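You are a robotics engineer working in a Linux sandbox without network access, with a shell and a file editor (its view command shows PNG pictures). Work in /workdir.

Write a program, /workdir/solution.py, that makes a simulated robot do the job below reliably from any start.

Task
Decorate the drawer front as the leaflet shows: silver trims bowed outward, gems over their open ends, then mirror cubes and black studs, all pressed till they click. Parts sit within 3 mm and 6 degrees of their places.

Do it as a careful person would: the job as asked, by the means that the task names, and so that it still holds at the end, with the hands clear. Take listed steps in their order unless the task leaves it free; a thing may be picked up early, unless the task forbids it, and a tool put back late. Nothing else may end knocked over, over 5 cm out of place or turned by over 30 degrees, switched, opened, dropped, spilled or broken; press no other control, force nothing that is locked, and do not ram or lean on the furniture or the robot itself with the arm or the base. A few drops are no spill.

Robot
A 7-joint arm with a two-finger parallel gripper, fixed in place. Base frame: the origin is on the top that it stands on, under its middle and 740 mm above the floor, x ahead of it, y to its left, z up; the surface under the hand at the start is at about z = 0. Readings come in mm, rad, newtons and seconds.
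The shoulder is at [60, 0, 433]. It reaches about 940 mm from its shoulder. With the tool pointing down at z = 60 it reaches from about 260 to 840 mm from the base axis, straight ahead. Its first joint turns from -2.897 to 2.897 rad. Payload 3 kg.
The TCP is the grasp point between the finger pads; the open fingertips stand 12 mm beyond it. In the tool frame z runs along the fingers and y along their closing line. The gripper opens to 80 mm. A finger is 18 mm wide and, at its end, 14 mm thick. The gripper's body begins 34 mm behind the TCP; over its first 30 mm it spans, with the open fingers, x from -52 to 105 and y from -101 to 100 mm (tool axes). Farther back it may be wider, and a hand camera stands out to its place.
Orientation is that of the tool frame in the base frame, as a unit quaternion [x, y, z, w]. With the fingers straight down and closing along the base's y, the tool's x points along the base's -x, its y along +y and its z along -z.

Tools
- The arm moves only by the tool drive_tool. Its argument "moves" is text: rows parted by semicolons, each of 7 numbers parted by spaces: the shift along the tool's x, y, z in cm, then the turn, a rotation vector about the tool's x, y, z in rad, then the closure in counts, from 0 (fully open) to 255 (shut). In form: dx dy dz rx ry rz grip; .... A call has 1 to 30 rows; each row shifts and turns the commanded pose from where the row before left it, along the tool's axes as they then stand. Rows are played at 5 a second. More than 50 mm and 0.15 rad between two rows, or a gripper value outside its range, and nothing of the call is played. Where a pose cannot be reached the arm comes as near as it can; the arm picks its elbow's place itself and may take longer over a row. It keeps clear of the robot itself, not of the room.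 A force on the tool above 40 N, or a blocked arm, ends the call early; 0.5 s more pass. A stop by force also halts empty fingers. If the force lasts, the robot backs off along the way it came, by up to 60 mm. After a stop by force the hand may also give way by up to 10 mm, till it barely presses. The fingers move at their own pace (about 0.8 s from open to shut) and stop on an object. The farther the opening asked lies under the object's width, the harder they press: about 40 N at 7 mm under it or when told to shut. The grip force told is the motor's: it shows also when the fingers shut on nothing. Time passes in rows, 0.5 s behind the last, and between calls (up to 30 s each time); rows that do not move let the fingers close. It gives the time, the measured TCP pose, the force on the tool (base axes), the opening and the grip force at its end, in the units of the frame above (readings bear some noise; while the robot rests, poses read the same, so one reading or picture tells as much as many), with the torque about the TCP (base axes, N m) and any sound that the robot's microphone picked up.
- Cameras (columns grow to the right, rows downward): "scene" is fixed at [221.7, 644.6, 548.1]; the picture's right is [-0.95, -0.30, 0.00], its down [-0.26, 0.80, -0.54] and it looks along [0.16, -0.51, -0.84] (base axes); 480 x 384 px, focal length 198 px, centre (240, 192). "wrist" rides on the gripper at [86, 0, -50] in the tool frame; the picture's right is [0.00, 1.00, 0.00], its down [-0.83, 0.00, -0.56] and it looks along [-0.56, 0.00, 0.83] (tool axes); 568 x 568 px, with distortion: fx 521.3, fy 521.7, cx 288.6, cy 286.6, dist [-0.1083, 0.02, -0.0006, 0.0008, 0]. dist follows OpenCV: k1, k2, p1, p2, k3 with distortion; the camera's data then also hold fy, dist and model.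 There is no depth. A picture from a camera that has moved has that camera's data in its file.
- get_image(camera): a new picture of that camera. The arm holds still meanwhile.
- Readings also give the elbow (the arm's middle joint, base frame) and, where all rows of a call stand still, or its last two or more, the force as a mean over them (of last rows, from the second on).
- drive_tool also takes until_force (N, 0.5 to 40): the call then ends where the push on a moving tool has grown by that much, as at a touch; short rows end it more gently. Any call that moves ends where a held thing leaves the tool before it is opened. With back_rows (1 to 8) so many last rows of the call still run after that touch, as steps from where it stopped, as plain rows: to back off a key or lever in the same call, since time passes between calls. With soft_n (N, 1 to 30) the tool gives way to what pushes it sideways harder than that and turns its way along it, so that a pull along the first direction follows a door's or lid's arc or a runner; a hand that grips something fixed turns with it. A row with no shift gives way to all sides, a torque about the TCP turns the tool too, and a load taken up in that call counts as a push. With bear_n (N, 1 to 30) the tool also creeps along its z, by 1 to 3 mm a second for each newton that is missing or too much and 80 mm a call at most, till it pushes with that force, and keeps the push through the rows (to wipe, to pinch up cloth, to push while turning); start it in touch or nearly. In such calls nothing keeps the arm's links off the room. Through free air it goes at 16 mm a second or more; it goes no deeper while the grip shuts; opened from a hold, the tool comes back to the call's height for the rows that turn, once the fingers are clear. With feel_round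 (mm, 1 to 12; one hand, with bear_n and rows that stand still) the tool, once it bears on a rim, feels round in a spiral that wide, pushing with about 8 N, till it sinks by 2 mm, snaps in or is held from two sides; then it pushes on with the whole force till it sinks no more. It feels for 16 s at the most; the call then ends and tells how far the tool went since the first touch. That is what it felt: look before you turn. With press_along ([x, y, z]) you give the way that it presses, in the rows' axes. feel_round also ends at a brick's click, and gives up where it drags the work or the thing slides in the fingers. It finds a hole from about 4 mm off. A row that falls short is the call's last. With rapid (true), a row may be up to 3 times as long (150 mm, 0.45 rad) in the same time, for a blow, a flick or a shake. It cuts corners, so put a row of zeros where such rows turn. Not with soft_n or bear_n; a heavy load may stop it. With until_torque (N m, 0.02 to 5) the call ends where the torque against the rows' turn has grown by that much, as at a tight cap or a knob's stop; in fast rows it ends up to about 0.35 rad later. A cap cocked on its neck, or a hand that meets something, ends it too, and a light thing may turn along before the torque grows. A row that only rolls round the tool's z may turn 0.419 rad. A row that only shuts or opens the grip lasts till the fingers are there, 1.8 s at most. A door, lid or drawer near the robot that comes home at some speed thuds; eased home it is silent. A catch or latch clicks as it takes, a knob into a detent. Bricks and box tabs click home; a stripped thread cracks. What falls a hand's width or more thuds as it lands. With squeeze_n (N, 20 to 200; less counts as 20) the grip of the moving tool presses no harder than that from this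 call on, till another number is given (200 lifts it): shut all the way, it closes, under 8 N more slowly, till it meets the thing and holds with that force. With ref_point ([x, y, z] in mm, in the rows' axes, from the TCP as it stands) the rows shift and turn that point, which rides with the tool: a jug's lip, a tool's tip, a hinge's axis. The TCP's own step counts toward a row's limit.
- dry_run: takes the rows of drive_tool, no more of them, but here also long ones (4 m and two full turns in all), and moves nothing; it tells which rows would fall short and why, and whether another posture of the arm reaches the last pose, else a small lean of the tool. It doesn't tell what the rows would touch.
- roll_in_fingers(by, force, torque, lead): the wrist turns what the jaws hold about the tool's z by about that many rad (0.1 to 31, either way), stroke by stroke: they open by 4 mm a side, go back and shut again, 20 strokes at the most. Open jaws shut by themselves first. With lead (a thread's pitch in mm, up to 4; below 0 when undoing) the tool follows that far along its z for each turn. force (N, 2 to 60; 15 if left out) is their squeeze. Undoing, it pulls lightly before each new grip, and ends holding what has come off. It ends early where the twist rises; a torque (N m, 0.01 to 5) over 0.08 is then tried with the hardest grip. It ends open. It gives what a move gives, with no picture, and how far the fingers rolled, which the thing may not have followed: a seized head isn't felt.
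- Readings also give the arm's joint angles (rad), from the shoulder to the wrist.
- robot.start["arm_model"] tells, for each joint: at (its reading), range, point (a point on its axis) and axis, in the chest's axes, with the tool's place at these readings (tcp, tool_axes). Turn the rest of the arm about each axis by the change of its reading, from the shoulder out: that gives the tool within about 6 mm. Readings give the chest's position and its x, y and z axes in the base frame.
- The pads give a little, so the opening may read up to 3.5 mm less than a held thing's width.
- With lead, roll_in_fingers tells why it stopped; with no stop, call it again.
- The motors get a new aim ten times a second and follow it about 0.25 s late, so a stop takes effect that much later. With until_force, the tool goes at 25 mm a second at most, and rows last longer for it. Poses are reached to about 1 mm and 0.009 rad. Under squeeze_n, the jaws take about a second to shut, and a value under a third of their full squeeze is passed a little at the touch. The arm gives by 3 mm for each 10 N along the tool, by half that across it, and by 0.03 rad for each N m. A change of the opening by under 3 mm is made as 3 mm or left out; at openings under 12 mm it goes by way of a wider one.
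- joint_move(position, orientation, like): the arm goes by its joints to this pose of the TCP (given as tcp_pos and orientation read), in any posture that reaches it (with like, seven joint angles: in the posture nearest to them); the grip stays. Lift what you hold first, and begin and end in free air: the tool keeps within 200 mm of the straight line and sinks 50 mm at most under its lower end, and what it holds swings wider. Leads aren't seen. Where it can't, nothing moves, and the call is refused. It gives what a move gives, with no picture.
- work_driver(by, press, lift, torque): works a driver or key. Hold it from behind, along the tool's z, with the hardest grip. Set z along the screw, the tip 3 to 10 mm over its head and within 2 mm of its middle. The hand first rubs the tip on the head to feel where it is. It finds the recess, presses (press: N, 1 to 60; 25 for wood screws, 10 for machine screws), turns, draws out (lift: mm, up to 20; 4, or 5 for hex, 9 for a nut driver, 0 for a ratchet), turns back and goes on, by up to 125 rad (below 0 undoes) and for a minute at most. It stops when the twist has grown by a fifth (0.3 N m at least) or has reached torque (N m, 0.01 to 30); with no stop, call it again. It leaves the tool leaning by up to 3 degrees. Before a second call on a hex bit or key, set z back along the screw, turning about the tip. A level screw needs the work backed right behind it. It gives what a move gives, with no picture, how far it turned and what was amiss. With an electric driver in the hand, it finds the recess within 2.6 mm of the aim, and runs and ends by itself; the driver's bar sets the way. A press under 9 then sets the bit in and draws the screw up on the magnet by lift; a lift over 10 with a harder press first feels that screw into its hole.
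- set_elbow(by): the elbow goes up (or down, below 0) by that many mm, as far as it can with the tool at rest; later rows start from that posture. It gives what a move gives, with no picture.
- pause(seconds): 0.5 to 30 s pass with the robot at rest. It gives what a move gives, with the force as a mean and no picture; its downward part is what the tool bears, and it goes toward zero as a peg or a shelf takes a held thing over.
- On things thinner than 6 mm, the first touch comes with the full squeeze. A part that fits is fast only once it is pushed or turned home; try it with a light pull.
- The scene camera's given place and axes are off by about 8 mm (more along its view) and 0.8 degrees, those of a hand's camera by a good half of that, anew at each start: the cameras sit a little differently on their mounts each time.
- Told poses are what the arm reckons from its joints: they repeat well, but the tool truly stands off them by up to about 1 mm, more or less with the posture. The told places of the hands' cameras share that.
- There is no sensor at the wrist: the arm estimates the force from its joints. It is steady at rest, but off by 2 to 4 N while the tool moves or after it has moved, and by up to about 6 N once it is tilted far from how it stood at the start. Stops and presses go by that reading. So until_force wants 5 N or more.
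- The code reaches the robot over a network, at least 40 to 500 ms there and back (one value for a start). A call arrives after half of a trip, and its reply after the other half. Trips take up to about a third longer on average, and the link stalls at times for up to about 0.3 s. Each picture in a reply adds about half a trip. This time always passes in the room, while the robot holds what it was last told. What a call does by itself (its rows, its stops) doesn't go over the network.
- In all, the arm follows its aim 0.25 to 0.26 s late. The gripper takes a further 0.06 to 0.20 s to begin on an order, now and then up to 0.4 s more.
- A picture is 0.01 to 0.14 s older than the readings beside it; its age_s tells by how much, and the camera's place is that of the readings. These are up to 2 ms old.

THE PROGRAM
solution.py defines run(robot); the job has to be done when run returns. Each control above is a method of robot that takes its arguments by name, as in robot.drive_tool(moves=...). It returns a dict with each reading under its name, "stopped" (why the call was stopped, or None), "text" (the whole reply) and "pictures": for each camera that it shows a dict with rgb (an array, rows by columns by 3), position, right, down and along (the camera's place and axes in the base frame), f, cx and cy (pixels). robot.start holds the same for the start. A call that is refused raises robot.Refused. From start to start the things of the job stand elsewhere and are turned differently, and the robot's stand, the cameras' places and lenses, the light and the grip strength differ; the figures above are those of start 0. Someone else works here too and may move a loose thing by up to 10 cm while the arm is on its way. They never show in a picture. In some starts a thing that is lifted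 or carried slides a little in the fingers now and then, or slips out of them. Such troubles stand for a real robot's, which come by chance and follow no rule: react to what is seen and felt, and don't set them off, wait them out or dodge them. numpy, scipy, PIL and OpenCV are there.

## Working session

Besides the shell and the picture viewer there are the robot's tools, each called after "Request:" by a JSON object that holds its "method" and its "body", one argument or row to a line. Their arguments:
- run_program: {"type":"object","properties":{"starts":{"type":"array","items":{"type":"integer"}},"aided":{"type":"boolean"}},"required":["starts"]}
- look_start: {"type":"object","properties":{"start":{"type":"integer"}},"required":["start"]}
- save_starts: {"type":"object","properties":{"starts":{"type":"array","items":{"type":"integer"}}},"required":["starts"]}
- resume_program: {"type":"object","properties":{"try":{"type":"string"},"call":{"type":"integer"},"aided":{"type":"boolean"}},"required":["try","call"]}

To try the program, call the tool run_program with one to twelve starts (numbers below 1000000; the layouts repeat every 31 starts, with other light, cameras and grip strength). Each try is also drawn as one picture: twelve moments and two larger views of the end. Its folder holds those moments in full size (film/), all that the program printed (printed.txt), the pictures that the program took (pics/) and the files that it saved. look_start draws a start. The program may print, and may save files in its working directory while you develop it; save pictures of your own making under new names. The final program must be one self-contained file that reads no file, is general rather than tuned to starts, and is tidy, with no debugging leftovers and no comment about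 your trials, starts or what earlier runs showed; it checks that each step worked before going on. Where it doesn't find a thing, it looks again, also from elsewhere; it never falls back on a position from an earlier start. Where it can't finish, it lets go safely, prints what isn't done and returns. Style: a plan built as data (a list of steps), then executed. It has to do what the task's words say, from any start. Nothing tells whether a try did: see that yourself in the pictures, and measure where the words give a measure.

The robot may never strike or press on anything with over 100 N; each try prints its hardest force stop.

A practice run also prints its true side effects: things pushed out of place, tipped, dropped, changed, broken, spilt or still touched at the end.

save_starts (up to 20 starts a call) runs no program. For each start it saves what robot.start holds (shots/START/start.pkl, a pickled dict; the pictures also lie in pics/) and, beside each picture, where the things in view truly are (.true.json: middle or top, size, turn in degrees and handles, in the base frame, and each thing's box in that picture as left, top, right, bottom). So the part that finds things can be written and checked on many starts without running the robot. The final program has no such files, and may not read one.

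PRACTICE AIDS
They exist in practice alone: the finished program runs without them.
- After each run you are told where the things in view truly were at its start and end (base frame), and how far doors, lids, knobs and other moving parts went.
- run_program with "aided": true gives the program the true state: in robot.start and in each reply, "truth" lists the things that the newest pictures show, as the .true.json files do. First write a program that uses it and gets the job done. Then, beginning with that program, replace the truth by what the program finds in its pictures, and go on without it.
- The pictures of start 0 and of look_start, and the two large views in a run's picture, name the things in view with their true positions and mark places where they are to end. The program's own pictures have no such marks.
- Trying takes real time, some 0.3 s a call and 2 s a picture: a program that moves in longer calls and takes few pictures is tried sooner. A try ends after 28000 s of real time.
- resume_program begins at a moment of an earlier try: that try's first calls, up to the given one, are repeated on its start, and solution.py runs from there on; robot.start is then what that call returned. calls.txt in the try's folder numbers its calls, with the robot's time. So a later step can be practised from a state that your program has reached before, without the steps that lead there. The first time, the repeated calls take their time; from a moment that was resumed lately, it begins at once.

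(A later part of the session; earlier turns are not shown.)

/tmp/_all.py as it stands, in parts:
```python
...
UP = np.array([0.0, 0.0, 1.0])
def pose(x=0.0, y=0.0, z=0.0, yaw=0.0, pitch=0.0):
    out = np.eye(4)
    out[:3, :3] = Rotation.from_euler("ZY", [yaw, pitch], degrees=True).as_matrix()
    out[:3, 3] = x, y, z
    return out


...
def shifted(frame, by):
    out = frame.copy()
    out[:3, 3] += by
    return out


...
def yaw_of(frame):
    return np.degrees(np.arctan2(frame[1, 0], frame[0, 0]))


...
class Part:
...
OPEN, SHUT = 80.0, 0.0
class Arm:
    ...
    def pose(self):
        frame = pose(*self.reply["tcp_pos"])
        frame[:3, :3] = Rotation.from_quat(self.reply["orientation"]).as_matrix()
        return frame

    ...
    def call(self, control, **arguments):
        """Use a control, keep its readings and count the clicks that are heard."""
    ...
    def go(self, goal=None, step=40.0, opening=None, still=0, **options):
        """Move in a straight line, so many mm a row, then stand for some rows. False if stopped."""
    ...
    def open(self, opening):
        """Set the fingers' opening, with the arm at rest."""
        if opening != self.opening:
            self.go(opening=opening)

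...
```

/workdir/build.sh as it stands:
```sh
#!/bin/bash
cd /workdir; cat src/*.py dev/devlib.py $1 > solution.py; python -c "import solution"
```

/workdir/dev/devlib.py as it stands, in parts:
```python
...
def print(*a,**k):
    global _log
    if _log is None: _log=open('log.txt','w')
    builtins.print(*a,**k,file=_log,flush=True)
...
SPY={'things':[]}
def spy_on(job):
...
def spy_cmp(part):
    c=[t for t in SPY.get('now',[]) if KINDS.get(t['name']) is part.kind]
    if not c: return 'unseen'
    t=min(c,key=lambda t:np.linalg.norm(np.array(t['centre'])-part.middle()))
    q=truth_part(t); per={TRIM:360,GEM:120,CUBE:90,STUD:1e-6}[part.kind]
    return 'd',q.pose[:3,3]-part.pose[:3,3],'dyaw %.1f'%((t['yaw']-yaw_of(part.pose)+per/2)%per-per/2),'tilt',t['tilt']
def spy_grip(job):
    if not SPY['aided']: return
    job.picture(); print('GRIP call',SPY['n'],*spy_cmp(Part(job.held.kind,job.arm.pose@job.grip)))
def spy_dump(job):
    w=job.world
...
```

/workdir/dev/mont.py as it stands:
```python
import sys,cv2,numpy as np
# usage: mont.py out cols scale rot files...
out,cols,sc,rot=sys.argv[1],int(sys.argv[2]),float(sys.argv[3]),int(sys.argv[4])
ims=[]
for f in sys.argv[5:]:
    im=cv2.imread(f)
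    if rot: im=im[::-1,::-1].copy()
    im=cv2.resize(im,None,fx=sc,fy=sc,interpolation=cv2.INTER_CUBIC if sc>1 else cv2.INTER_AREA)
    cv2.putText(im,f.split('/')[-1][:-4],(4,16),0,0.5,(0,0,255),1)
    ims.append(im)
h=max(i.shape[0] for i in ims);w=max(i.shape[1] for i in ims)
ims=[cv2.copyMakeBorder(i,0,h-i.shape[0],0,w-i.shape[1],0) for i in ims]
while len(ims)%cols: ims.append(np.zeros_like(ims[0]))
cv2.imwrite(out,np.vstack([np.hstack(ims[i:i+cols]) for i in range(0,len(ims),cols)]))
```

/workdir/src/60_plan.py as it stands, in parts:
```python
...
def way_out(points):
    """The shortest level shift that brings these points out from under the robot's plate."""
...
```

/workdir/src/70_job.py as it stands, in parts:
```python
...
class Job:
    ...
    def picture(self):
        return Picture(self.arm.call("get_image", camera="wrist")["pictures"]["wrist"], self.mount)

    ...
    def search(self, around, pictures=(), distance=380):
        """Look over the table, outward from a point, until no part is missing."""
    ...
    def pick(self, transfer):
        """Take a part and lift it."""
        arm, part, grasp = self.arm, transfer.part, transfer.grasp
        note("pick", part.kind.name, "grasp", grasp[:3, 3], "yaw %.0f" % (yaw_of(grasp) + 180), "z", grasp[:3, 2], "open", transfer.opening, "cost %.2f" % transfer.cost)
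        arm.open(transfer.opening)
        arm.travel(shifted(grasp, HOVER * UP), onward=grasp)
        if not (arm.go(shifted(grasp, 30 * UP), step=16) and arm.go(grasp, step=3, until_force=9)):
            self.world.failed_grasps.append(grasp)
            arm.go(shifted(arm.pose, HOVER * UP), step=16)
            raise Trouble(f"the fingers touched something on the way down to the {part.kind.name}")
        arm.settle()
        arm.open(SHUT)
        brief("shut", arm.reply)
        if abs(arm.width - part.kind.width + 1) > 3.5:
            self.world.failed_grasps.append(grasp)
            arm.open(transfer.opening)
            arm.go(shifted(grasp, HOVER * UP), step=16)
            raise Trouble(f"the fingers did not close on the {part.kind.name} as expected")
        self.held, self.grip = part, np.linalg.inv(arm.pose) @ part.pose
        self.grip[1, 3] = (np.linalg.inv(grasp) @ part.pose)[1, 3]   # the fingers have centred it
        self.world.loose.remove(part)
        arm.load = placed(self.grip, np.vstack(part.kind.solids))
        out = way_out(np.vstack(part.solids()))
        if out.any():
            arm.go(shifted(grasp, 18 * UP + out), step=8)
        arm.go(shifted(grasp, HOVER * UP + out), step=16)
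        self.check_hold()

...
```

```bash
cd /workdir && sed -n 200,211p runs/023_start4/calls.txt | tr '\n' ';'; ls runs/023_start4/pics/*.png | sed 's/.*\///' | tr '\n' ' '; grep -vE "^JM" runs/023_start4/log.txt | grep -B4 -A8 "did not close" | cut -c1-150
```

```text
200 433.6 s drive_tool;201 439.0 s joint_move;202 439.4 s get_image;203 442.1 s drive_tool;204 444.5 s joint_move;205 445.8 s drive_tool;206 448.6 s drive_tool;207 450.4 s drive_tool;208 452.1 s drive_tool;209 455.9 s joint_move;210 456.3 s get_image;211 457.7 s drive_tool;000_scene.png 000_wrist.png 002_wrist.png 005_wrist.png 007_wrist.png 010_wrist.png 012_wrist.png 015_wrist.png 017_wrist.png 020_wrist.png 022_wrist.png 025_wrist.png 028_wrist.png 038_wrist.png 072_wrist.png 083_wrist.png 122_wrist.png 136_wrist.png 138_wrist.png 141_wrist.png 143_wrist.png 153_wrist.png 168_wrist.png 180_wrist.png 196_wrist.png 206_wrist.png 225_wrist.png 241_wrist.png 250_wrist.png 265_wrist.png 275_wrist.png 287_wrist.png 296_wrist.png 311_wrist.png 321_wrist.png 339_wrist.png 347_wrist.png 365_wrist.png 374_wrist.png 391_wrist.png 400_wrist.png STEP the far right gem 197.3
inspect gem 1 0.83 [ 432.15 -138.92   10.  ] 13.5
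pick gem grasp [ 437.81 -140.6    37.13] yaw 163 z [-0.17  0.05 -0.98] open 48 cost 1.66
shut #102 t 222.9 [437.8, -140.8, 36.9] F [1.1, 2.1, -1.2] T [-0.25, 0.05, 0.5] w 0.0 25.8 []
the far right gem: the fingers did not close on the gem as expected
search [('cube', array([ 84., 134.,  10.]), np.True_), ('cube', array([190., 150.,  10.]), np.True_), ('cube', array([-20., 151.,  10.]), np.True_), (
inspect gem 1 0.8 [419.02 -43.28  10.  ] 11.2
pick gem grasp [424.61 -45.18  35.5 ] yaw 161 z [-0.16  0.06 -0.98] open 56 cost 1.44
shut #120 t 263.4 [424.3, -45.0, 34.7] F [0.4, 1.9, -1.2] T [-0.48, -0.02, 0.47] w 38.6 37.1 []
GRIP call 123 d [ 1.25  0.16 -0.1 ] dyaw -0.1 tilt 0
tap [0. 0. 0.] [-0.04  0.17  1.2 ] #128 t 280.4 [329.1, 82.4, 51.9] F [1.6, 1.8, 0.8] T [-0.28, -0.13, 0.4] w 38.6 37.3 ['stopped in row 1']
  press 1.0 #129 t 282.3 [328.7, 82.4, 51.7] F [2.8, 3.4, 5.1] T [-0.29, 0.07, 0.37] w 38.6 37.4 []
  press 0.4 #130 t 284.4 [329.0, 82.3, 51.1] F [2.8, 3.1, 0.9] T [-0.6, -0.12, 0.25] w 38.8 37.1 ['heard: snap']
```

```bash
cd /workdir && python dev/mont.py dev/a.png 3 0.9 0 runs/023_start4/pics/{241,250,206}_wrist.png; python - <<'E'
import pickle,glob
for f in sorted(glob.glob('/workdir/runs/023_start4/world*')): print(f)
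E
grep -n "truth\|gem" runs/023_start4/pics/241_wrist.json | head -3 | cut -c1-300
```

```text
/workdir/runs/023_start4/world_020.pkl
/workdir/runs/023_start4/world_104.pkl
```

View /workdir/dev/a.png

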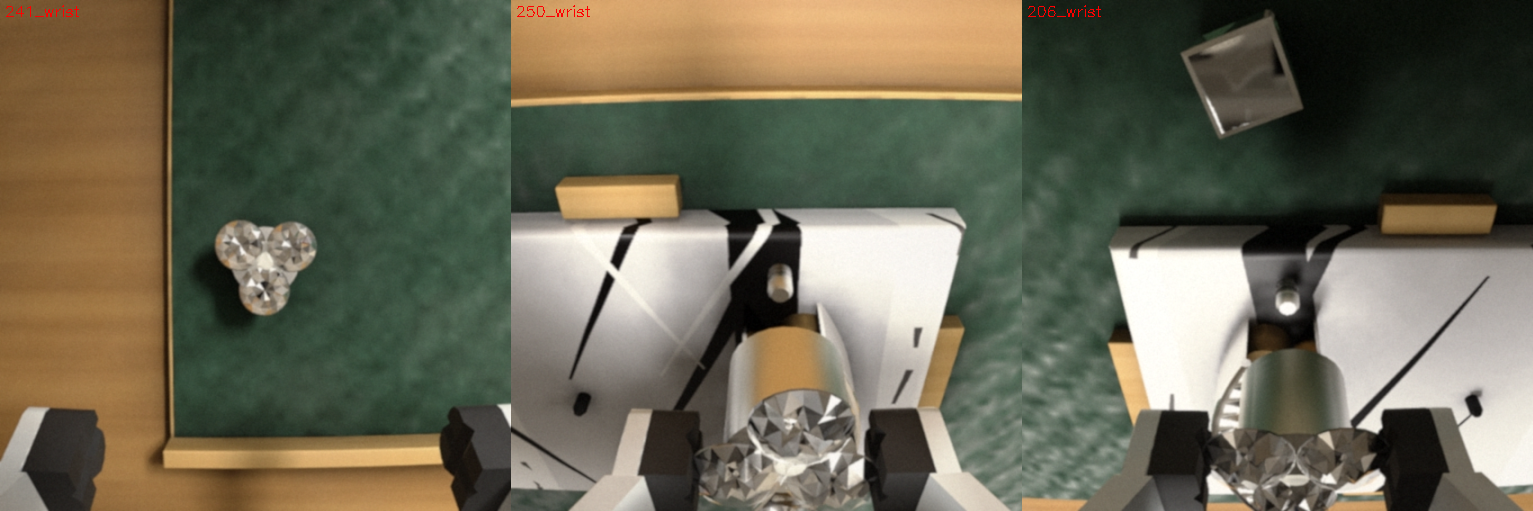

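```bash
cd /workdir && cat > dev/grips.py <<'E'
import sys,re
for f in sys.argv[1:]:
    kind=None; out=[]; L=open(f+'/log.txt').read().splitlines()
    for i,l in enumerate(L):
        if l.startswith('pick'): kind=l.split()[1]; z=re.search(r' z \[(.*?)\]',l).group(1).split()[2]
        if l.startswith('shut'): w=re.search(r' w (\S+)',l).group(1)
        if l.startswith('GRIP') and 'dyaw' in l:
            d=[float(v) for v in re.search(r'\[(.*?)\]',l).group(1).split()]; y=float(re.search(r'dyaw (\S+)',l).group(1)); t=float(l.split()[-1])
            w2=next((re.search(r' w (\S+)',m).group(1) for m in L[i:i+6] if m.startswith(('tap','early'))),'?')
            if kind=='gem': out.append('g%+.1f(%s>%s)'%(y,w,w2))
            if max(abs(d[0]),abs(d[1]))>2 or abs(d[2])>1.2 or abs(y)>2.5 or t>2: out.append('<<%s #%s %s yaw%.0f tilt%.0f>>'%(kind,l.split()[2],d,y,t))
    print(f[5:],' '.join(out))
E
python dev/grips.py runs/01[6-9]_* runs/02[0-3]_* 2>&1 | cut -c1-260
```

```text
016_start1 
017_start7 
018_start7 
019_start7 
020_start7 
021_start0 
021_start2 g+0.1(38.7>38.7) g-0.3(39.0>39.0) g+0.4(38.5>38.5) g+0.2(38.5>38.5) <<stud #353 [0.4, -0.18, 1.4] yaw0 tilt1>>
021_start3 <<trim #30 [-1.31, 0.54, -24.5] yaw-1 tilt30>> g+1.0(38.9>38.9) g-0.8(39.1>39.0) g+0.4(38.9>38.9) g+0.0(38.9>38.9)
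021_start4 g+0.1(38.8>38.8) g-0.1(38.8>38.8) g-0.3(38.6>38.6)
021_start5 <<trim #32 [2.01, -0.26, 0.1] yaw1 tilt0>>
021_start7 g+0.1(38.8>38.8) g-0.1(38.8>38.8) g+0.2(38.8>38.8) g+0.1(38.8>38.8) <<gem #180 [-2.31, 0.08, -0.79] yaw0 tilt0>>
022_start7 
023_start0 g+0.3(38.6>38.6) g-0.2(38.6>38.6) g-0.9(38.6>38.6) g-0.4(38.6>38.6)
023_start4 g-0.1(38.6>38.6) g-0.3(38.8>38.8) g-0.1(38.6>38.6) g-9.1(38.4>37.9) <<gem #210 [0.73, 0.43, -0.19] yaw-9 tilt0>>
023_start5 g+0.9(38.9>38.9) g-0.1(39.1>39.1) g-0.7(38.9>38.9) g+0.9(38.9>38.9) <<stud #372 [2.23, 0.44, 0.9] yaw-0 tilt0>>
```

```bash
cd /workdir && cat > dev/e2.py <<'E'

def run(robot):
    job=Job(robot); spy_on(job); arm=job.arm; arm.opening=56
    def look(tag):
        job.picture()
        g=[t for t in SPY.get('now',[]) if t['name']=='gem plug']
        t=min(g,key=lambda t:np.linalg.norm(np.array(t['centre'])-arm.pose[:3,3]))
        print(tag,'t',arm.reply['t'],'w',arm.width,arm.reply['grasp_force'],'tcp',arm.pose[:3,3],'yaw %.1f'%yaw_of(arm.pose),'gem',t['centre'],t['yaw'],t['tilt'])
    look('open')
    start=arm.pose
    for k in range(3):
        arm.open(SHUT); look('shut')
        arm.call('pause',seconds=4); look('pause')
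        arm.go(shifted(start,62*UP),step=16); look('lift')
        arm.call('pause',seconds=8); look('pause')
        arm.go(shifted(start,5*UP),step=16); arm.go(start,step=1); look('down')
        arm.open(56); look('open')
E
./build.sh dev/e2.py
```

```text
(no output)
```

Request:
{"method": "resume_program", "body": {
  "try": "023_start4",
  "call": 206,
  "aided": true
}}

```text
start 4: the program ran to its end; ended at 526 s after 40 calls; force stops 0; side effects: none; picture: runs/024_start4/film.png
truly, at the start (base frame, mm): bowed trim middle [234.0, 545.0, 22.0], turned -94.0 degrees; bowed trim middle [236.0, -55.0, 22.0], turned -86.0 degrees; gem plug middle [415.0, 583.0, 25.0], turned 66.0 degrees; gem plug middle [414.0, 649.0, 25.0], turned -33.0 degrees; gem plug middle [347.0, -233.0, 13.0], turned -7.0 degrees; gem plug middle [430.0, -138.0, 25.0], turned -106.0 degrees; mirror cube middle [398.0, 420.0, 22.0], turned 110.0 degrees; mirror cube middle [412.0, 264.0, 22.0], turned 128.0 degrees; mirror cube middle [394.0, 161.0, 22.0], turned -42.0 degrees; mirror cube middle [410.0, 55.0, 22.0], turned -83.0 degrees; black gem stud middle [238.0, 664.0, 19.0], turned -72.0 degrees; leaflet middle [577.0, 245.0, 133.0], turned -90.0 degrees; green project board middle [305.0, 245.0, 13.0], turned -90.0 degrees; drawer front middle [260.0, 245.0, 24.0], turned -90.0 degrees
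truly, at the end (base frame, mm): bowed trim middle [260.0, 418.0, 38.0], turned 90.0 degrees; bowed trim middle [259.0, 72.0, 38.0], turned -90.0 degrees; gem plug middle [197.0, 80.0, 41.0], turned 30.0 degrees; gem plug middle [322.0, 408.0, 41.0], turned -90.0 degrees; gem plug middle [381.0, -144.0, 25.0], turned -152.0 degrees; gem plug middle [321.0, 82.0, 41.0], turned -90.0 degrees; mirror cube middle [398.0, 420.0, 22.0], turned 110.0 degrees; mirror cube middle [412.0, 264.0, 22.0], turned 128.0 degrees; mirror cube middle [394.0, 161.0, 22.0], turned -42.0 degrees; mirror cube middle [410.0, 55.0, 22.0], turned -83.0 degrees; black gem stud middle [238.0, 664.0, 19.0], turned -72.0 degrees; green project board middle [305.0, 245.0, 13.0], turned -90.0 degrees; drawer front middle [260.0, 245.0, 24.0], turned -90.0 degrees; leaflet middle [577.0, 245.0, 133.0], turned -90.0 degrees
```

```bash
cd /workdir && cat runs/024_*/log.txt
```

```text
open t 448.6 w 55.8 0.0 tcp [ 383.6 -150.7   35.1] yaw 118.5 gem [380.0, -143.0, 25.0] -152.0 0
shut t 451.1 w 38.4 36.8 tcp [ 383.7 -150.7   35.2] yaw 118.0 gem [379.0, -143.0, 25.0] -152.0 0
pause t 456.6 w 38.4 36.7 tcp [ 383.7 -150.7   35.2] yaw 118.0 gem [379.0, -143.0, 25.0] -152.0 0
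lift t 458.9 w 38.4 36.8 tcp [ 383.3 -150.7   97.2] yaw 118.0 gem [379.0, -143.0, 87.0] -152.0 0
pause t 468.4 w 38.2 36.8 tcp [ 383.5 -150.7   97.3] yaw 118.0 gem [379.0, -143.0, 87.0] -152.0 0
down t 472.6 w 38.2 37.0 tcp [ 383.6 -150.6   35.6] yaw 118.0 gem [380.0, -143.0, 26.0] -152.0 0
open t 474.6 w 56.3 0.1 tcp [ 383.7 -150.6   35.7] yaw 118.0 gem [380.0, -144.0, 25.0] -152.0 0
shut t 477.0 w 38.4 37.2 tcp [ 383.7 -150.6   35.6] yaw 118.0 gem [380.0, -144.0, 26.0] -152.0 0
pause t 482.4 w 38.4 36.9 tcp [ 383.7 -150.6   35.6] yaw 118.0 gem [380.0, -144.0, 26.0] -152.0 0
lift t 484.6 w 38.4 36.9 tcp [ 383.8 -149.9   97.8] yaw 118.0 gem [380.0, -144.0, 88.0] -152.0 0
pause t 494.1 w 38.4 36.3 tcp [ 384.  -150.4   97.8] yaw 118.0 gem [380.0, -144.0, 88.0] -152.0 0
down t 498.3 w 38.4 36.6 tcp [ 384.1 -150.4   36. ] yaw 118.0 gem [380.0, -144.0, 26.0] -152.0 0
open t 500.4 w 55.4 0.1 tcp [ 384.2 -150.4   36.1] yaw 118.0 gem [381.0, -145.0, 25.0] -152.0 0
shut t 502.2 w 38.8 37.1 tcp [ 384.2 -150.4   36.1] yaw 118.0 gem [381.0, -144.0, 25.0] -152.0 0
pause t 507.6 w 38.8 37.2 tcp [ 384.2 -150.4   36.1] yaw 118.0 gem [381.0, -144.0, 25.0] -152.0 0
lift t 509.9 w 38.8 37.1 tcp [ 383.6 -150.3   97.7] yaw 118.0 gem [381.0, -144.0, 87.0] -152.0 0
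pause t 519.4 w 38.8 36.6 tcp [ 383.8 -150.3   97.6] yaw 118.0 gem [381.0, -144.0, 87.0] -152.0 0
down t 523.6 w 38.8 37.3 tcp [ 384.3 -150.4   36.3] yaw 118.0 gem [381.0, -144.0, 25.0] -152.0 0
open t 525.6 w 55.8 0.1 tcp [ 384.4 -150.4   36.3] yaw 118.0 gem [381.0, -144.0, 25.0] -152.0 0
```

```bash
cd /workdir && python - <<'E'
p='dev/devlib.py'; s=open(p).read()
s=s.replace('''def spy_grip(job):
    if not SPY['aided']: return
    job.picture(); print('GRIP call',SPY['n'],*spy_cmp(Part(job.held.kind,job.arm.pose@job.grip)))
''','''def spy_pack(job):
    d=dict(job.arm.call("get_image",camera="wrist")["pictures"]["wrist"]); d['rgb']=cv2.imencode('.png',np.asarray(d['rgb']))[1]
    return dict(pic=d,pose=job.arm.pose,w=job.arm.width,cmp=spy_cmp(Part(job.held.kind,job.arm.pose@job.grip)))
def spy_shut(job):
    if SPY['aided']: SPY['shut']=spy_pack(job)
def spy_grip(job):
    if not SPY['aided']: return
    now=spy_pack(job); print('GRIP call',SPY['n'],*now['cmp'])
    pickle.dump(dict(kind=job.held.kind.name,grip=job.grip,mount=job.mount,shut=SPY['shut'],hover=now),open('grip_%03d.pkl'%SPY['n'],'wb'))
''')
open(p,'w').write(s)
p='src/70_job.py'; s=open(p).read()
s=s.replace('''        out = way_out(''','''        spy_shut(self)
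        out = way_out(''')
open(p,'w').write(s)
E
./build.sh
```

```text
(no output)
```

Request:
{"method": "run_program", "body": {
  "starts": [1,6,8,9,10,12,17,21,24,26],
  "aided": true
}}

```text
start 1: the program ran to its end; ended at 419 s after 194 calls; force stops 0; side effects: none; picture: runs/025_start1/film.png
truly, at the start (base frame, mm): bowed trim middle [234.0, 695.0, 22.0], turned -94.0 degrees; bowed trim middle [236.0, 95.0, 22.0], turned -86.0 degrees; gem plug middle [406.0, 417.0, 25.0], turned -124.0 degrees; gem plug middle [398.0, 768.0, 25.0], turned -177.0 degrees; gem plug middle [354.0, 34.0, 25.0], turned -62.0 degrees; gem plug middle [446.0, 71.0, 25.0], turned -42.0 degrees; mirror cube middle [399.0, 579.0, 22.0], turned -178.0 degrees; mirror cube middle [404.0, 475.0, 22.0], turned 110.0 degrees; mirror cube middle [410.0, 280.0, 22.0], turned -88.0 degrees; mirror cube middle [410.0, 205.0, 22.0], turned -83.0 degrees; black gem stud middle [227.0, 801.0, 19.0], turned -93.0 degrees; black gem stud middle [225.0, 10.0, 19.0], turned -90.0 degrees; leaflet middle [577.0, 395.0, 133.0], turned -90.0 degrees; green project board middle [305.0, 395.0, 13.0], turned -90.0 degrees; drawer front middle [260.0, 395.0, 24.0], turned -90.0 degrees
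truly, at the end (base frame, mm): bowed trim middle [257.0, 568.0, 38.0], turned 93.0 degrees; bowed trim middle [260.0, 222.0, 38.0], turned -89.0 degrees; gem plug middle [406.0, 417.0, 25.0], turned -124.0 degrees; gem plug middle [398.0, 768.0, 25.0], turned -177.0 degrees; gem plug middle [354.0, 34.0, 25.0], turned -62.0 degrees; gem plug middle [446.0, 71.0, 25.0], turned -42.0 degrees; mirror cube middle [399.0, 579.0, 22.0], turned -178.0 degrees; mirror cube middle [404.0, 475.0, 22.0], turned 110.0 degrees; mirror cube middle [410.0, 280.0, 22.0], turned -88.0 degrees; mirror cube middle [410.0, 205.0, 22.0], turned -83.0 degrees; black gem stud middle [227.0, 801.0, 19.0], turned -93.0 degrees; black gem stud middle [225.0, 10.0, 19.0], turned -90.0 degrees; leaflet middle [577.0, 395.0, 133.0], turned -90.0 degrees; green project board middle [305.0, 395.0, 13.0], turned -90.0 degrees; drawer front middle [260.0, 395.0, 24.0], turned -90.0 degrees

start 6: the program ran to its end; ended at 618 s after 364 calls; force stops 0; side effects: none; picture: runs/025_start6/film.png
truly, at the start (base frame, mm): bowed trim middle [216.0, 624.0, 22.0], turned -113.0 degrees; bowed trim middle [236.0, 45.0, 22.0], turned -86.0 degrees; gem plug middle [397.0, 638.0, 25.0], turned -23.0 degrees; gem plug middle [278.0, 746.0, 25.0], turned -97.0 degrees; gem plug middle [415.0, 40.0, 25.0], turned -78.0 degrees; gem plug middle [361.0, -30.0, 25.0], turned -43.0 degrees; mirror cube middle [410.0, 535.0, 22.0], turned -98.0 degrees; mirror cube middle [391.0, 414.0, 22.0], turned -51.0 degrees; mirror cube middle [392.0, 230.0, 22.0], turned -11.0 degrees; mirror cube middle [405.0, 127.0, 22.0], turned 126.0 degrees; black gem stud middle [211.0, 793.0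, 9.0], turned -54.0 degrees; black gem stud middle [247.0, -52.0, 19.0], turned 51.0 degrees; drawer front middle [260.0, 345.0, 24.0], turned -90.0 degrees; green project board middle [305.0, 345.0, 13.0], turned -90.0 degrees
truly, at the end (base frame, mm): bowed trim middle [261.0, 518.0, 38.0], turned 89.0 degrees; gem plug middle [326.0, 506.0, 41.0], turned 30.0 degrees; gem plug middle [197.0, 506.0, 41.0], turned 31.0 degrees; gem plug middle [192.0, 183.0, 41.0], turned -90.0 degrees; mirror cube middle [285.0, 346.0, 38.0], turned -90.0 degrees; mirror cube middle [260.0, 333.0, 38.0], turned -90.0 degrees; mirror cube middle [260.0, 359.0, 38.0], turned 90.0 degrees; mirror cube middle [234.0, 346.0, 38.0], turned 90.0 degrees; black gem stud middle [260.0, 426.0, 35.0], turned -26.0 degrees; drawer front middle [260.0, 346.0, 24.0], turned -90.0 degrees; green project board middle [305.0, 345.0, 13.0], turned -90.0 degrees; leaflet middle [577.0, 345.0, 133.0], turned -90.0 degrees

start 8: the program ran to its end; ended at 690 s after 359 calls; force stops 0; side effects: none; picture: runs/025_start8/film.png
truly, at the start (base frame, mm): bowed trim middle [234.0, 545.0, 22.0], turned -94.0 degrees; bowed trim middle [236.0, -55.0, 22.0], turned -86.0 degrees; gem plug middle [407.0, 577.0, 25.0], turned 1.0 degrees; gem plug middle [428.0, 661.0, 25.0], turned 0.0 degrees; gem plug middle [415.0, -162.0, 25.0], turned -131.0 degrees; gem plug middle [406.0, -38.0, 25.0], turned -110.0 degrees; mirror cube middle [393.0, 483.0, 22.0], turned 164.0 degrees; mirror cube middle [410.0, 360.0, 22.0], turned -93.0 degrees; mirror cube middle [408.0, 145.0, 22.0], turned 54.0 degrees; mirror cube middle [410.0, 55.0, 22.0], turned -83.0 degrees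; black gem stud middle [235.0, 725.0, 9.0], turned 2.0 degrees; leaflet middle [577.0, 245.0, 133.0], turned -90.0 degrees; green project board middle [305.0, 245.0, 13.0], turned -90.0 degrees; drawer front middle [260.0, 245.0, 24.0], turned -90.0 degrees
truly, at the end (base frame, mm): bowed trim middle [258.0, 417.0, 38.0], turned 91.0 degrees; gem plug middle [325.0, 406.0, 41.0], turned 30.0 degrees; gem plug middle [197.0, 405.0, 41.0], turned 29.0 degrees; mirror cube middle [234.0, 245.0, 38.0], turned -180.0 degrees; mirror cube middle [260.0, 258.0, 38.0], turned 180.0 degrees; mirror cube middle [260.0, 232.0, 38.0], turned 0.0 degrees; mirror cube middle [285.0, 245.0, 38.0], turned -90.0 degrees; black gem stud middle [260.0, 325.0, 35.0], turned 6.0 degrees; drawer front middle [260.0, 245.0, 24.0], turned -90.0 degrees; green project board middle [305.0, 245.0, 13.0], turned -90.0 degrees; leaflet middle [577.0, 245.0, 133.0], turned -90.0 degrees

start 9: the program ran to its end; ended at 653 s after 377 calls; force stops 0; side effects: none; picture: runs/025_start9/film.png
truly, at the start (base frame, mm): bowed trim middle [245.0, 660.0, 22.0], turned -14.0 degrees; bowed trim middle [236.0, 45.0, 22.0], turned -86.0 degrees; gem plug middle [406.0, 626.0, 25.0], turned 105.0 degrees; gem plug middle [406.0, 750.0, 25.0], turned 50.0 degrees; gem plug middle [307.0, -34.0, 25.0], turned 8.0 degrees; gem plug middle [273.0, -124.0, 13.0], turned 11.0 degrees; mirror cube middle [410.0, 535.0, 22.0], turned -98.0 degrees; mirror cube middle [413.0, 386.0, 22.0], turned 86.0 degrees; mirror cube middle [410.0, 230.0, 22.0], turned -88.0 degrees; mirror cube middle [417.0, 137.0, 22.0], turned 93.0 degrees; black gem stud middle [248.0, 774.0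, 19.0], turned -119.0 degrees; black gem stud middle [225.0, -40.0, 19.0], turned -90.0 degrees; drawer front middle [260.0, 345.0, 24.0], turned -90.0 degrees; green project board middle [305.0, 345.0, 13.0], turned -90.0 degrees
truly, at the end (base frame, mm): bowed trim middle [258.0, 517.0, 38.0], turned 91.0 degrees; gem plug middle [325.0, 511.0, 41.0], turned 151.0 degrees; gem plug middle [197.0, 511.0, 41.0], turned 150.0 degrees; mirror cube middle [285.0, 345.0, 38.0], turned -90.0 degrees; mirror cube middle [260.0, 333.0, 38.0], turned 90.0 degrees; mirror cube middle [260.0, 358.0, 38.0], turned 0.0 degrees; mirror cube middle [234.0, 345.0, 38.0], turned 90.0 degrees; black gem stud middle [260.0, 425.0, 35.0], turned -115.0 degrees; drawer front middle [260.0, 345.0, 24.0], turned -90.0 degrees; green project board middle [305.0, 345.0, 13.0], turned -90.0 degrees; leaflet middle [577.0, 345.0, 133.0], turned -90.0 degrees

start 10: the program ran to its end; ended at 643 s after 344 calls; force stops 0; side effects: none; picture: runs/025_start10/film.png
truly, at the start (base frame, mm): bowed trim middle [234.0, 645.0, 22.0], turned -94.0 degrees; bowed trim middle [236.0, 45.0, 22.0], turned -86.0 degrees; gem plug middle [364.0, 663.0, 25.0], turned 32.0 degrees; gem plug middle [408.0, 770.0, 25.0], turned 112.0 degrees; gem plug middle [399.0, 93.0, 25.0], turned -152.0 degrees; gem plug middle [432.0, -15.0, 25.0], turned -61.0 degrees; mirror cube middle [410.0, 535.0, 22.0], turned -98.0 degrees; mirror cube middle [404.0, 388.0, 22.0], turned -26.0 degrees; mirror cube middle [410.0, 230.0, 22.0], turned -88.0 degrees; mirror cube middle [410.0, 155.0, 22.0], turned -83.0 degrees; black gem stud middle [253.0, 715.0, 19.0], turned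 116.0 degrees; black gem stud middle [225.0, -40.0, 19.0], turned -90.0 degrees; leaflet middle [577.0, 345.0, 133.0], turned -90.0 degrees; green project board middle [305.0, 345.0, 13.0], turned -90.0 degrees; drawer front middle [260.0, 345.0, 24.0], turned -90.0 degrees
truly, at the end (base frame, mm): bowed trim middle [259.0, 518.0, 38.0], turned 89.0 degrees; gem plug middle [325.0, 505.0, 41.0], turned 30.0 degrees; gem plug middle [192.0, 508.0, 41.0], turned -90.0 degrees; mirror cube middle [234.0, 345.0, 38.0], turned -90.0 degrees; mirror cube middle [260.0, 332.0, 38.0], turned 0.0 degrees; mirror cube middle [260.0, 358.0, 38.0], turned 0.0 degrees; mirror cube middle [285.0, 345.0, 38.0], turned -90.0 degrees; black gem stud middle [260.0, 425.0, 35.0], turned 116.0 degrees; drawer front middle [260.0, 345.0, 24.0], turned -90.0 degrees; green project board middle [305.0, 345.0, 13.0], turned -90.0 degrees; leaflet middle [577.0, 345.0, 133.0], turned -90.0 degrees

start 12: the program ran to its end; ended at 645 s after 374 calls; force stops 0; side effects: none; picture: runs/025_start12/film.png
truly, at the start (base frame, mm): bowed trim middle [255.0, 609.0, 22.0], turned -126.0 degrees; bowed trim middle [236.0, -5.0, 22.0], turned -86.0 degrees; gem plug middle [445.0, 646.0, 25.0], turned -101.0 degrees; gem plug middle [373.0, 694.0, 25.0], turned -143.0 degrees; gem plug middle [432.0, 17.0, 25.0], turned -160.0 degrees; gem plug middle [284.0, -177.0, 13.0], turned -23.0 degrees; mirror cube middle [410.0, 554.0, 22.0], turned 94.0 degrees; mirror cube middle [416.0, 370.0, 22.0], turned -108.0 degrees; mirror cube middle [409.0, 203.0, 22.0], turned 151.0 degrees; mirror cube middle [415.0, 73.0, 22.0], turned 103.0 degrees; black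 gem stud middle [260.0, 706.0, 19.0], turned 148.0 degrees; leaflet middle [577.0, 295.0, 133.0], turned -90.0 degrees; green project board middle [305.0, 295.0, 13.0], turned -90.0 degrees; drawer front middle [260.0, 295.0, 24.0], turned -90.0 degrees
truly, at the end (base frame, mm): bowed trim middle [260.0, 468.0, 38.0], turned 90.0 degrees; gem plug middle [321.0, 459.0, 41.0], turned -90.0 degrees; gem plug middle [193.0, 459.0, 41.0], turned -90.0 degrees; mirror cube middle [235.0, 296.0, 38.0], turned 90.0 degrees; mirror cube middle [260.0, 308.0, 38.0], turned 179.0 degrees; mirror cube middle [260.0, 283.0, 38.0], turned 90.0 degrees; mirror cube middle [286.0, 296.0, 38.0], turned 90.0 degrees; black gem stud middle [260.0, 376.0, 35.0], turned 144.0 degrees; drawer front middle [260.0, 296.0, 24.0], turned -90.0 degrees; green project board middle [305.0, 295.0, 13.0], turned -90.0 degrees; leaflet middle [577.0, 295.0, 133.0], turned -90.0 degrees

start 17: the program ran to its end; ended at 623 s after 347 calls; force stops 0; side effects: none; picture: runs/025_start17/film.png
truly, at the start (base frame, mm): bowed trim middle [678.0, 343.0, 22.0], turned 63.0 degrees; bowed trim middle [269.0, -64.0, 22.0], turned -131.0 degrees; gem plug middle [777.0, 234.0, 25.0], turned -179.0 degrees; gem plug middle [846.0, 320.0, 25.0], turned 143.0 degrees; gem plug middle [394.0, -137.0, 25.0], turned -152.0 degrees; gem plug middle [332.0, -247.0, 25.0], turned 167.0 degrees; mirror cube middle [739.0, 159.0, 22.0], turned -143.0 degrees; mirror cube middle [705.0, 97.0, 22.0], turned 81.0 degrees; mirror cube middle [523.0, -57.0, 22.0], turned -133.0 degrees; mirror cube middle [470.0, -110.0, 22.0], turned -128.0 degrees; black gem stud middle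 [779.0, 409.0, 19.0], turned 85.0 degrees; black gem stud middle [226.0, -139.0, 19.0], turned -93.0 degrees; drawer front middle [499.0, 131.0, 24.0], turned -135.0 degrees; green project board middle [530.0, 99.0, 13.0], turned -135.0 degrees
truly, at the end (base frame, mm): bowed trim middle [621.0, 253.0, 38.0], turned 45.0 degrees; bowed trim middle [376.0, 9.0, 38.0], turned -135.0 degrees; gem plug middle [658.0, 203.0, 41.0], turned -135.0 degrees; gem plug middle [568.0, 294.0, 41.0], turned -135.0 degrees; gem plug middle [427.0, -27.0, 41.0], turned -135.0 degrees; gem plug middle [337.0, 64.0, 41.0], turned -135.0 degrees; mirror cube middle [517.0, 113.0, 38.0], turned -135.0 degrees; mirror cube middle [509.0, 140.0, 38.0], turned 135.0 degrees; mirror cube middle [491.0, 122.0, 38.0], turned -135.0 degrees; mirror cube middle [482.0, 149.0, 38.0], turned -135.0 degrees; black gem stud middle [556.0, 188.0, 35.0], turned 54.0 degrees; drawer front middle [500.0, 131.0, 24.0], turned -135.0 degrees; green project board middle [531.0, 99.0, 13.0], turned -135.0 degrees; leaflet middle [722.0, -93.0, 133.0], turned -135.0 degrees

start 21: the program ran to its end; ended at 528 s after 265 calls; force stops 1, the hardest at 40 N; side effects: none; picture: runs/025_start21/film.png
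truly, at the start (base frame, mm): bowed trim middle [234.0, 645.0, 22.0], turned -94.0 degrees; bowed trim middle [236.0, 45.0, 22.0], turned -86.0 degrees; gem plug middle [437.0, 390.0, 25.0], turned 82.0 degrees; gem plug middle [348.0, 715.0, 25.0], turned -79.0 degrees; gem plug middle [394.0, -15.0, 25.0], turned -149.0 degrees; gem plug middle [408.0, -117.0, 13.0], turned 39.0 degrees; mirror cube middle [423.0, 575.0, 22.0], turned -161.0 degrees; mirror cube middle [410.0, 460.0, 22.0], turned -93.0 degrees; mirror cube middle [410.0, 230.0, 22.0], turned -88.0 degrees; mirror cube middle [410.0, 155.0, 22.0], turned -83.0 degrees; black gem stud middle [242.0, 761.0, 19.0], turned 174.0 degrees; black gem stud middle [224.0, -15.0, 19.0], turned 159.0 degrees; leaflet middle [577.0, 345.0, 133.0], turned -90.0 degrees; green project board middle [305.0, 345.0, 13.0], turned -90.0 degrees; drawer front middle [260.0, 345.0, 24.0], turned -90.0 degrees
truly, at the end (base frame, mm): bowed trim middle [261.0, 173.0, 38.0], turned -91.0 degrees; bowed trim middle [261.0, 518.0, 38.0], turned 90.0 degrees; gem plug middle [193.0, 183.0, 41.0], turned -89.0 degrees; gem plug middle [322.0, 509.0, 41.0], turned -90.0 degrees; gem plug middle [321.0, 183.0, 41.0], turned -91.0 degrees; gem plug middle [408.0, -117.0, 13.0], turned 39.0 degrees; mirror cube middle [423.0, 575.0, 22.0], turned -161.0 degrees; mirror cube middle [410.0, 460.0, 22.0], turned -93.0 degrees; mirror cube middle [410.0, 230.0, 22.0], turned -88.0 degrees; mirror cube middle [410.0, 155.0, 22.0], turned -83.0 degrees; black gem stud middle [242.0, 761.0, 19.0], turned 174.0 degrees; black gem stud middle [224.0, -15.0, 19.0], turned 159.0 degrees

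start 24: the program ran to its end; ended at 835 s after 527 calls; force stops 0; side effects: none; picture: runs/025_start24/film.png
truly, at the start (base frame, mm): bowed trim middle [234.0, 445.0, 22.0], turned -94.0 degrees; bowed trim middle [236.0, -155.0, 22.0], turned -86.0 degrees; gem plug middle [419.0, -191.0, 25.0], turned -136.0 degrees; gem plug middle [324.0, -188.0, 25.0], turned 5.0 degrees; mirror cube middle [399.0, 173.0, 22.0], turned -51.0 degrees; mirror cube middle [410.0, 30.0, 22.0], turned -88.0 degrees; mirror cube middle [412.0, -83.0, 22.0], turned 159.0 degrees; leaflet middle [582.0, 30.0, 133.0], turned -89.0 degrees; green project board middle [305.0, 145.0, 13.0], turned -90.0 degrees; drawer front middle [260.0, 145.0, 24.0], turned -90.0 degrees
truly, at the end (base frame, mm): bowed trim middle [260.0, 318.0, 38.0], turned 90.0 degrees; bowed trim middle [260.0, -27.0, 38.0], turned -89.0 degrees; gem plug middle [406.0, 89.0, 25.0], turned -146.0 degrees; gem plug middle [326.0, -20.0, 41.0], turned 30.0 degrees; mirror cube middle [399.0, 173.0, 22.0], turned -51.0 degrees; mirror cube middle [410.0, 30.0, 22.0], turned -88.0 degrees; mirror cube middle [412.0, -83.0, 22.0], turned 159.0 degrees; green project board middle [305.0, 145.0, 13.0], turned -90.0 degrees; drawer front middle [260.0, 146.0, 24.0], turned -90.0 degrees; leaflet middle [584.0, 30.0, 133.0], turned -89.0 degrees

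start 26: the program ran to its end; ended at 846 s after 423 calls; force stops 0; side effects: none; picture: runs/025_start26/film.png
truly, at the start (base frame, mm): bowed trim middle [657.0, 325.0, 22.0], turned -139.0 degrees; bowed trim middle [233.0, -100.0, 22.0], turned -131.0 degrees; gem plug middle [733.0, 268.0, 25.0], turned 132.0 degrees; gem plug middle [861.0, 277.0, 25.0], turned 46.0 degrees; gem plug middle [341.0, -250.0, 25.0], turned -118.0 degrees; gem plug middle [236.0, -335.0, 18.0], turned 97.0 degrees; mirror cube middle [704.0, 124.0, 22.0], turned -143.0 degrees; mirror cube middle [612.0, 49.0, 22.0], turned -37.0 degrees; mirror cube middle [506.0, -67.0, 22.0], turned -122.0 degrees; mirror cube middle [412.0, -170.0, 22.0], turned -125.0 degrees; black gem stud middle [694.0, 377.0, 19.0], turned 146.0 degrees; leaflet middle [697.0, -130.0, 133.0], turned -135.0 degrees; green project board middle [495.0, 64.0, 13.0], turned -135.0 degrees; drawer front middle [463.0, 95.0, 24.0], turned -135.0 degrees
truly, at the end (base frame, mm): bowed trim middle [585.0, 219.0, 38.0], turned 47.0 degrees; bowed trim middle [341.0, -26.0, 38.0], turned -133.0 degrees; gem plug middle [305.0, 27.0, 41.0], turned 105.0 degrees; gem plug middle [623.0, 163.0, 41.0], turned -15.0 degrees; gem plug middle [391.0, -62.0, 41.0], turned -135.0 degrees; gem plug middle [533.0, 254.0, 41.0], turned -15.0 degrees; mirror cube middle [481.0, 78.0, 38.0], turned -135.0 degrees; mirror cube middle [472.0, 105.0, 38.0], turned 45.0 degrees; mirror cube middle [454.0, 87.0, 38.0], turned -135.0 degrees; mirror cube middle [445.0, 114.0, 38.0], turned -135.0 degrees; black gem stud middle [407.0, 40.0, 35.0], turned 154.0 degrees; black gem stud middle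 [166.0, -152.0, 19.0], turned -135.0 degrees; drawer front middle [463.0, 96.0, 24.0], turned -135.0 degrees; green project board middle [495.0, 64.0, 13.0], turned -135.0 degrees
```

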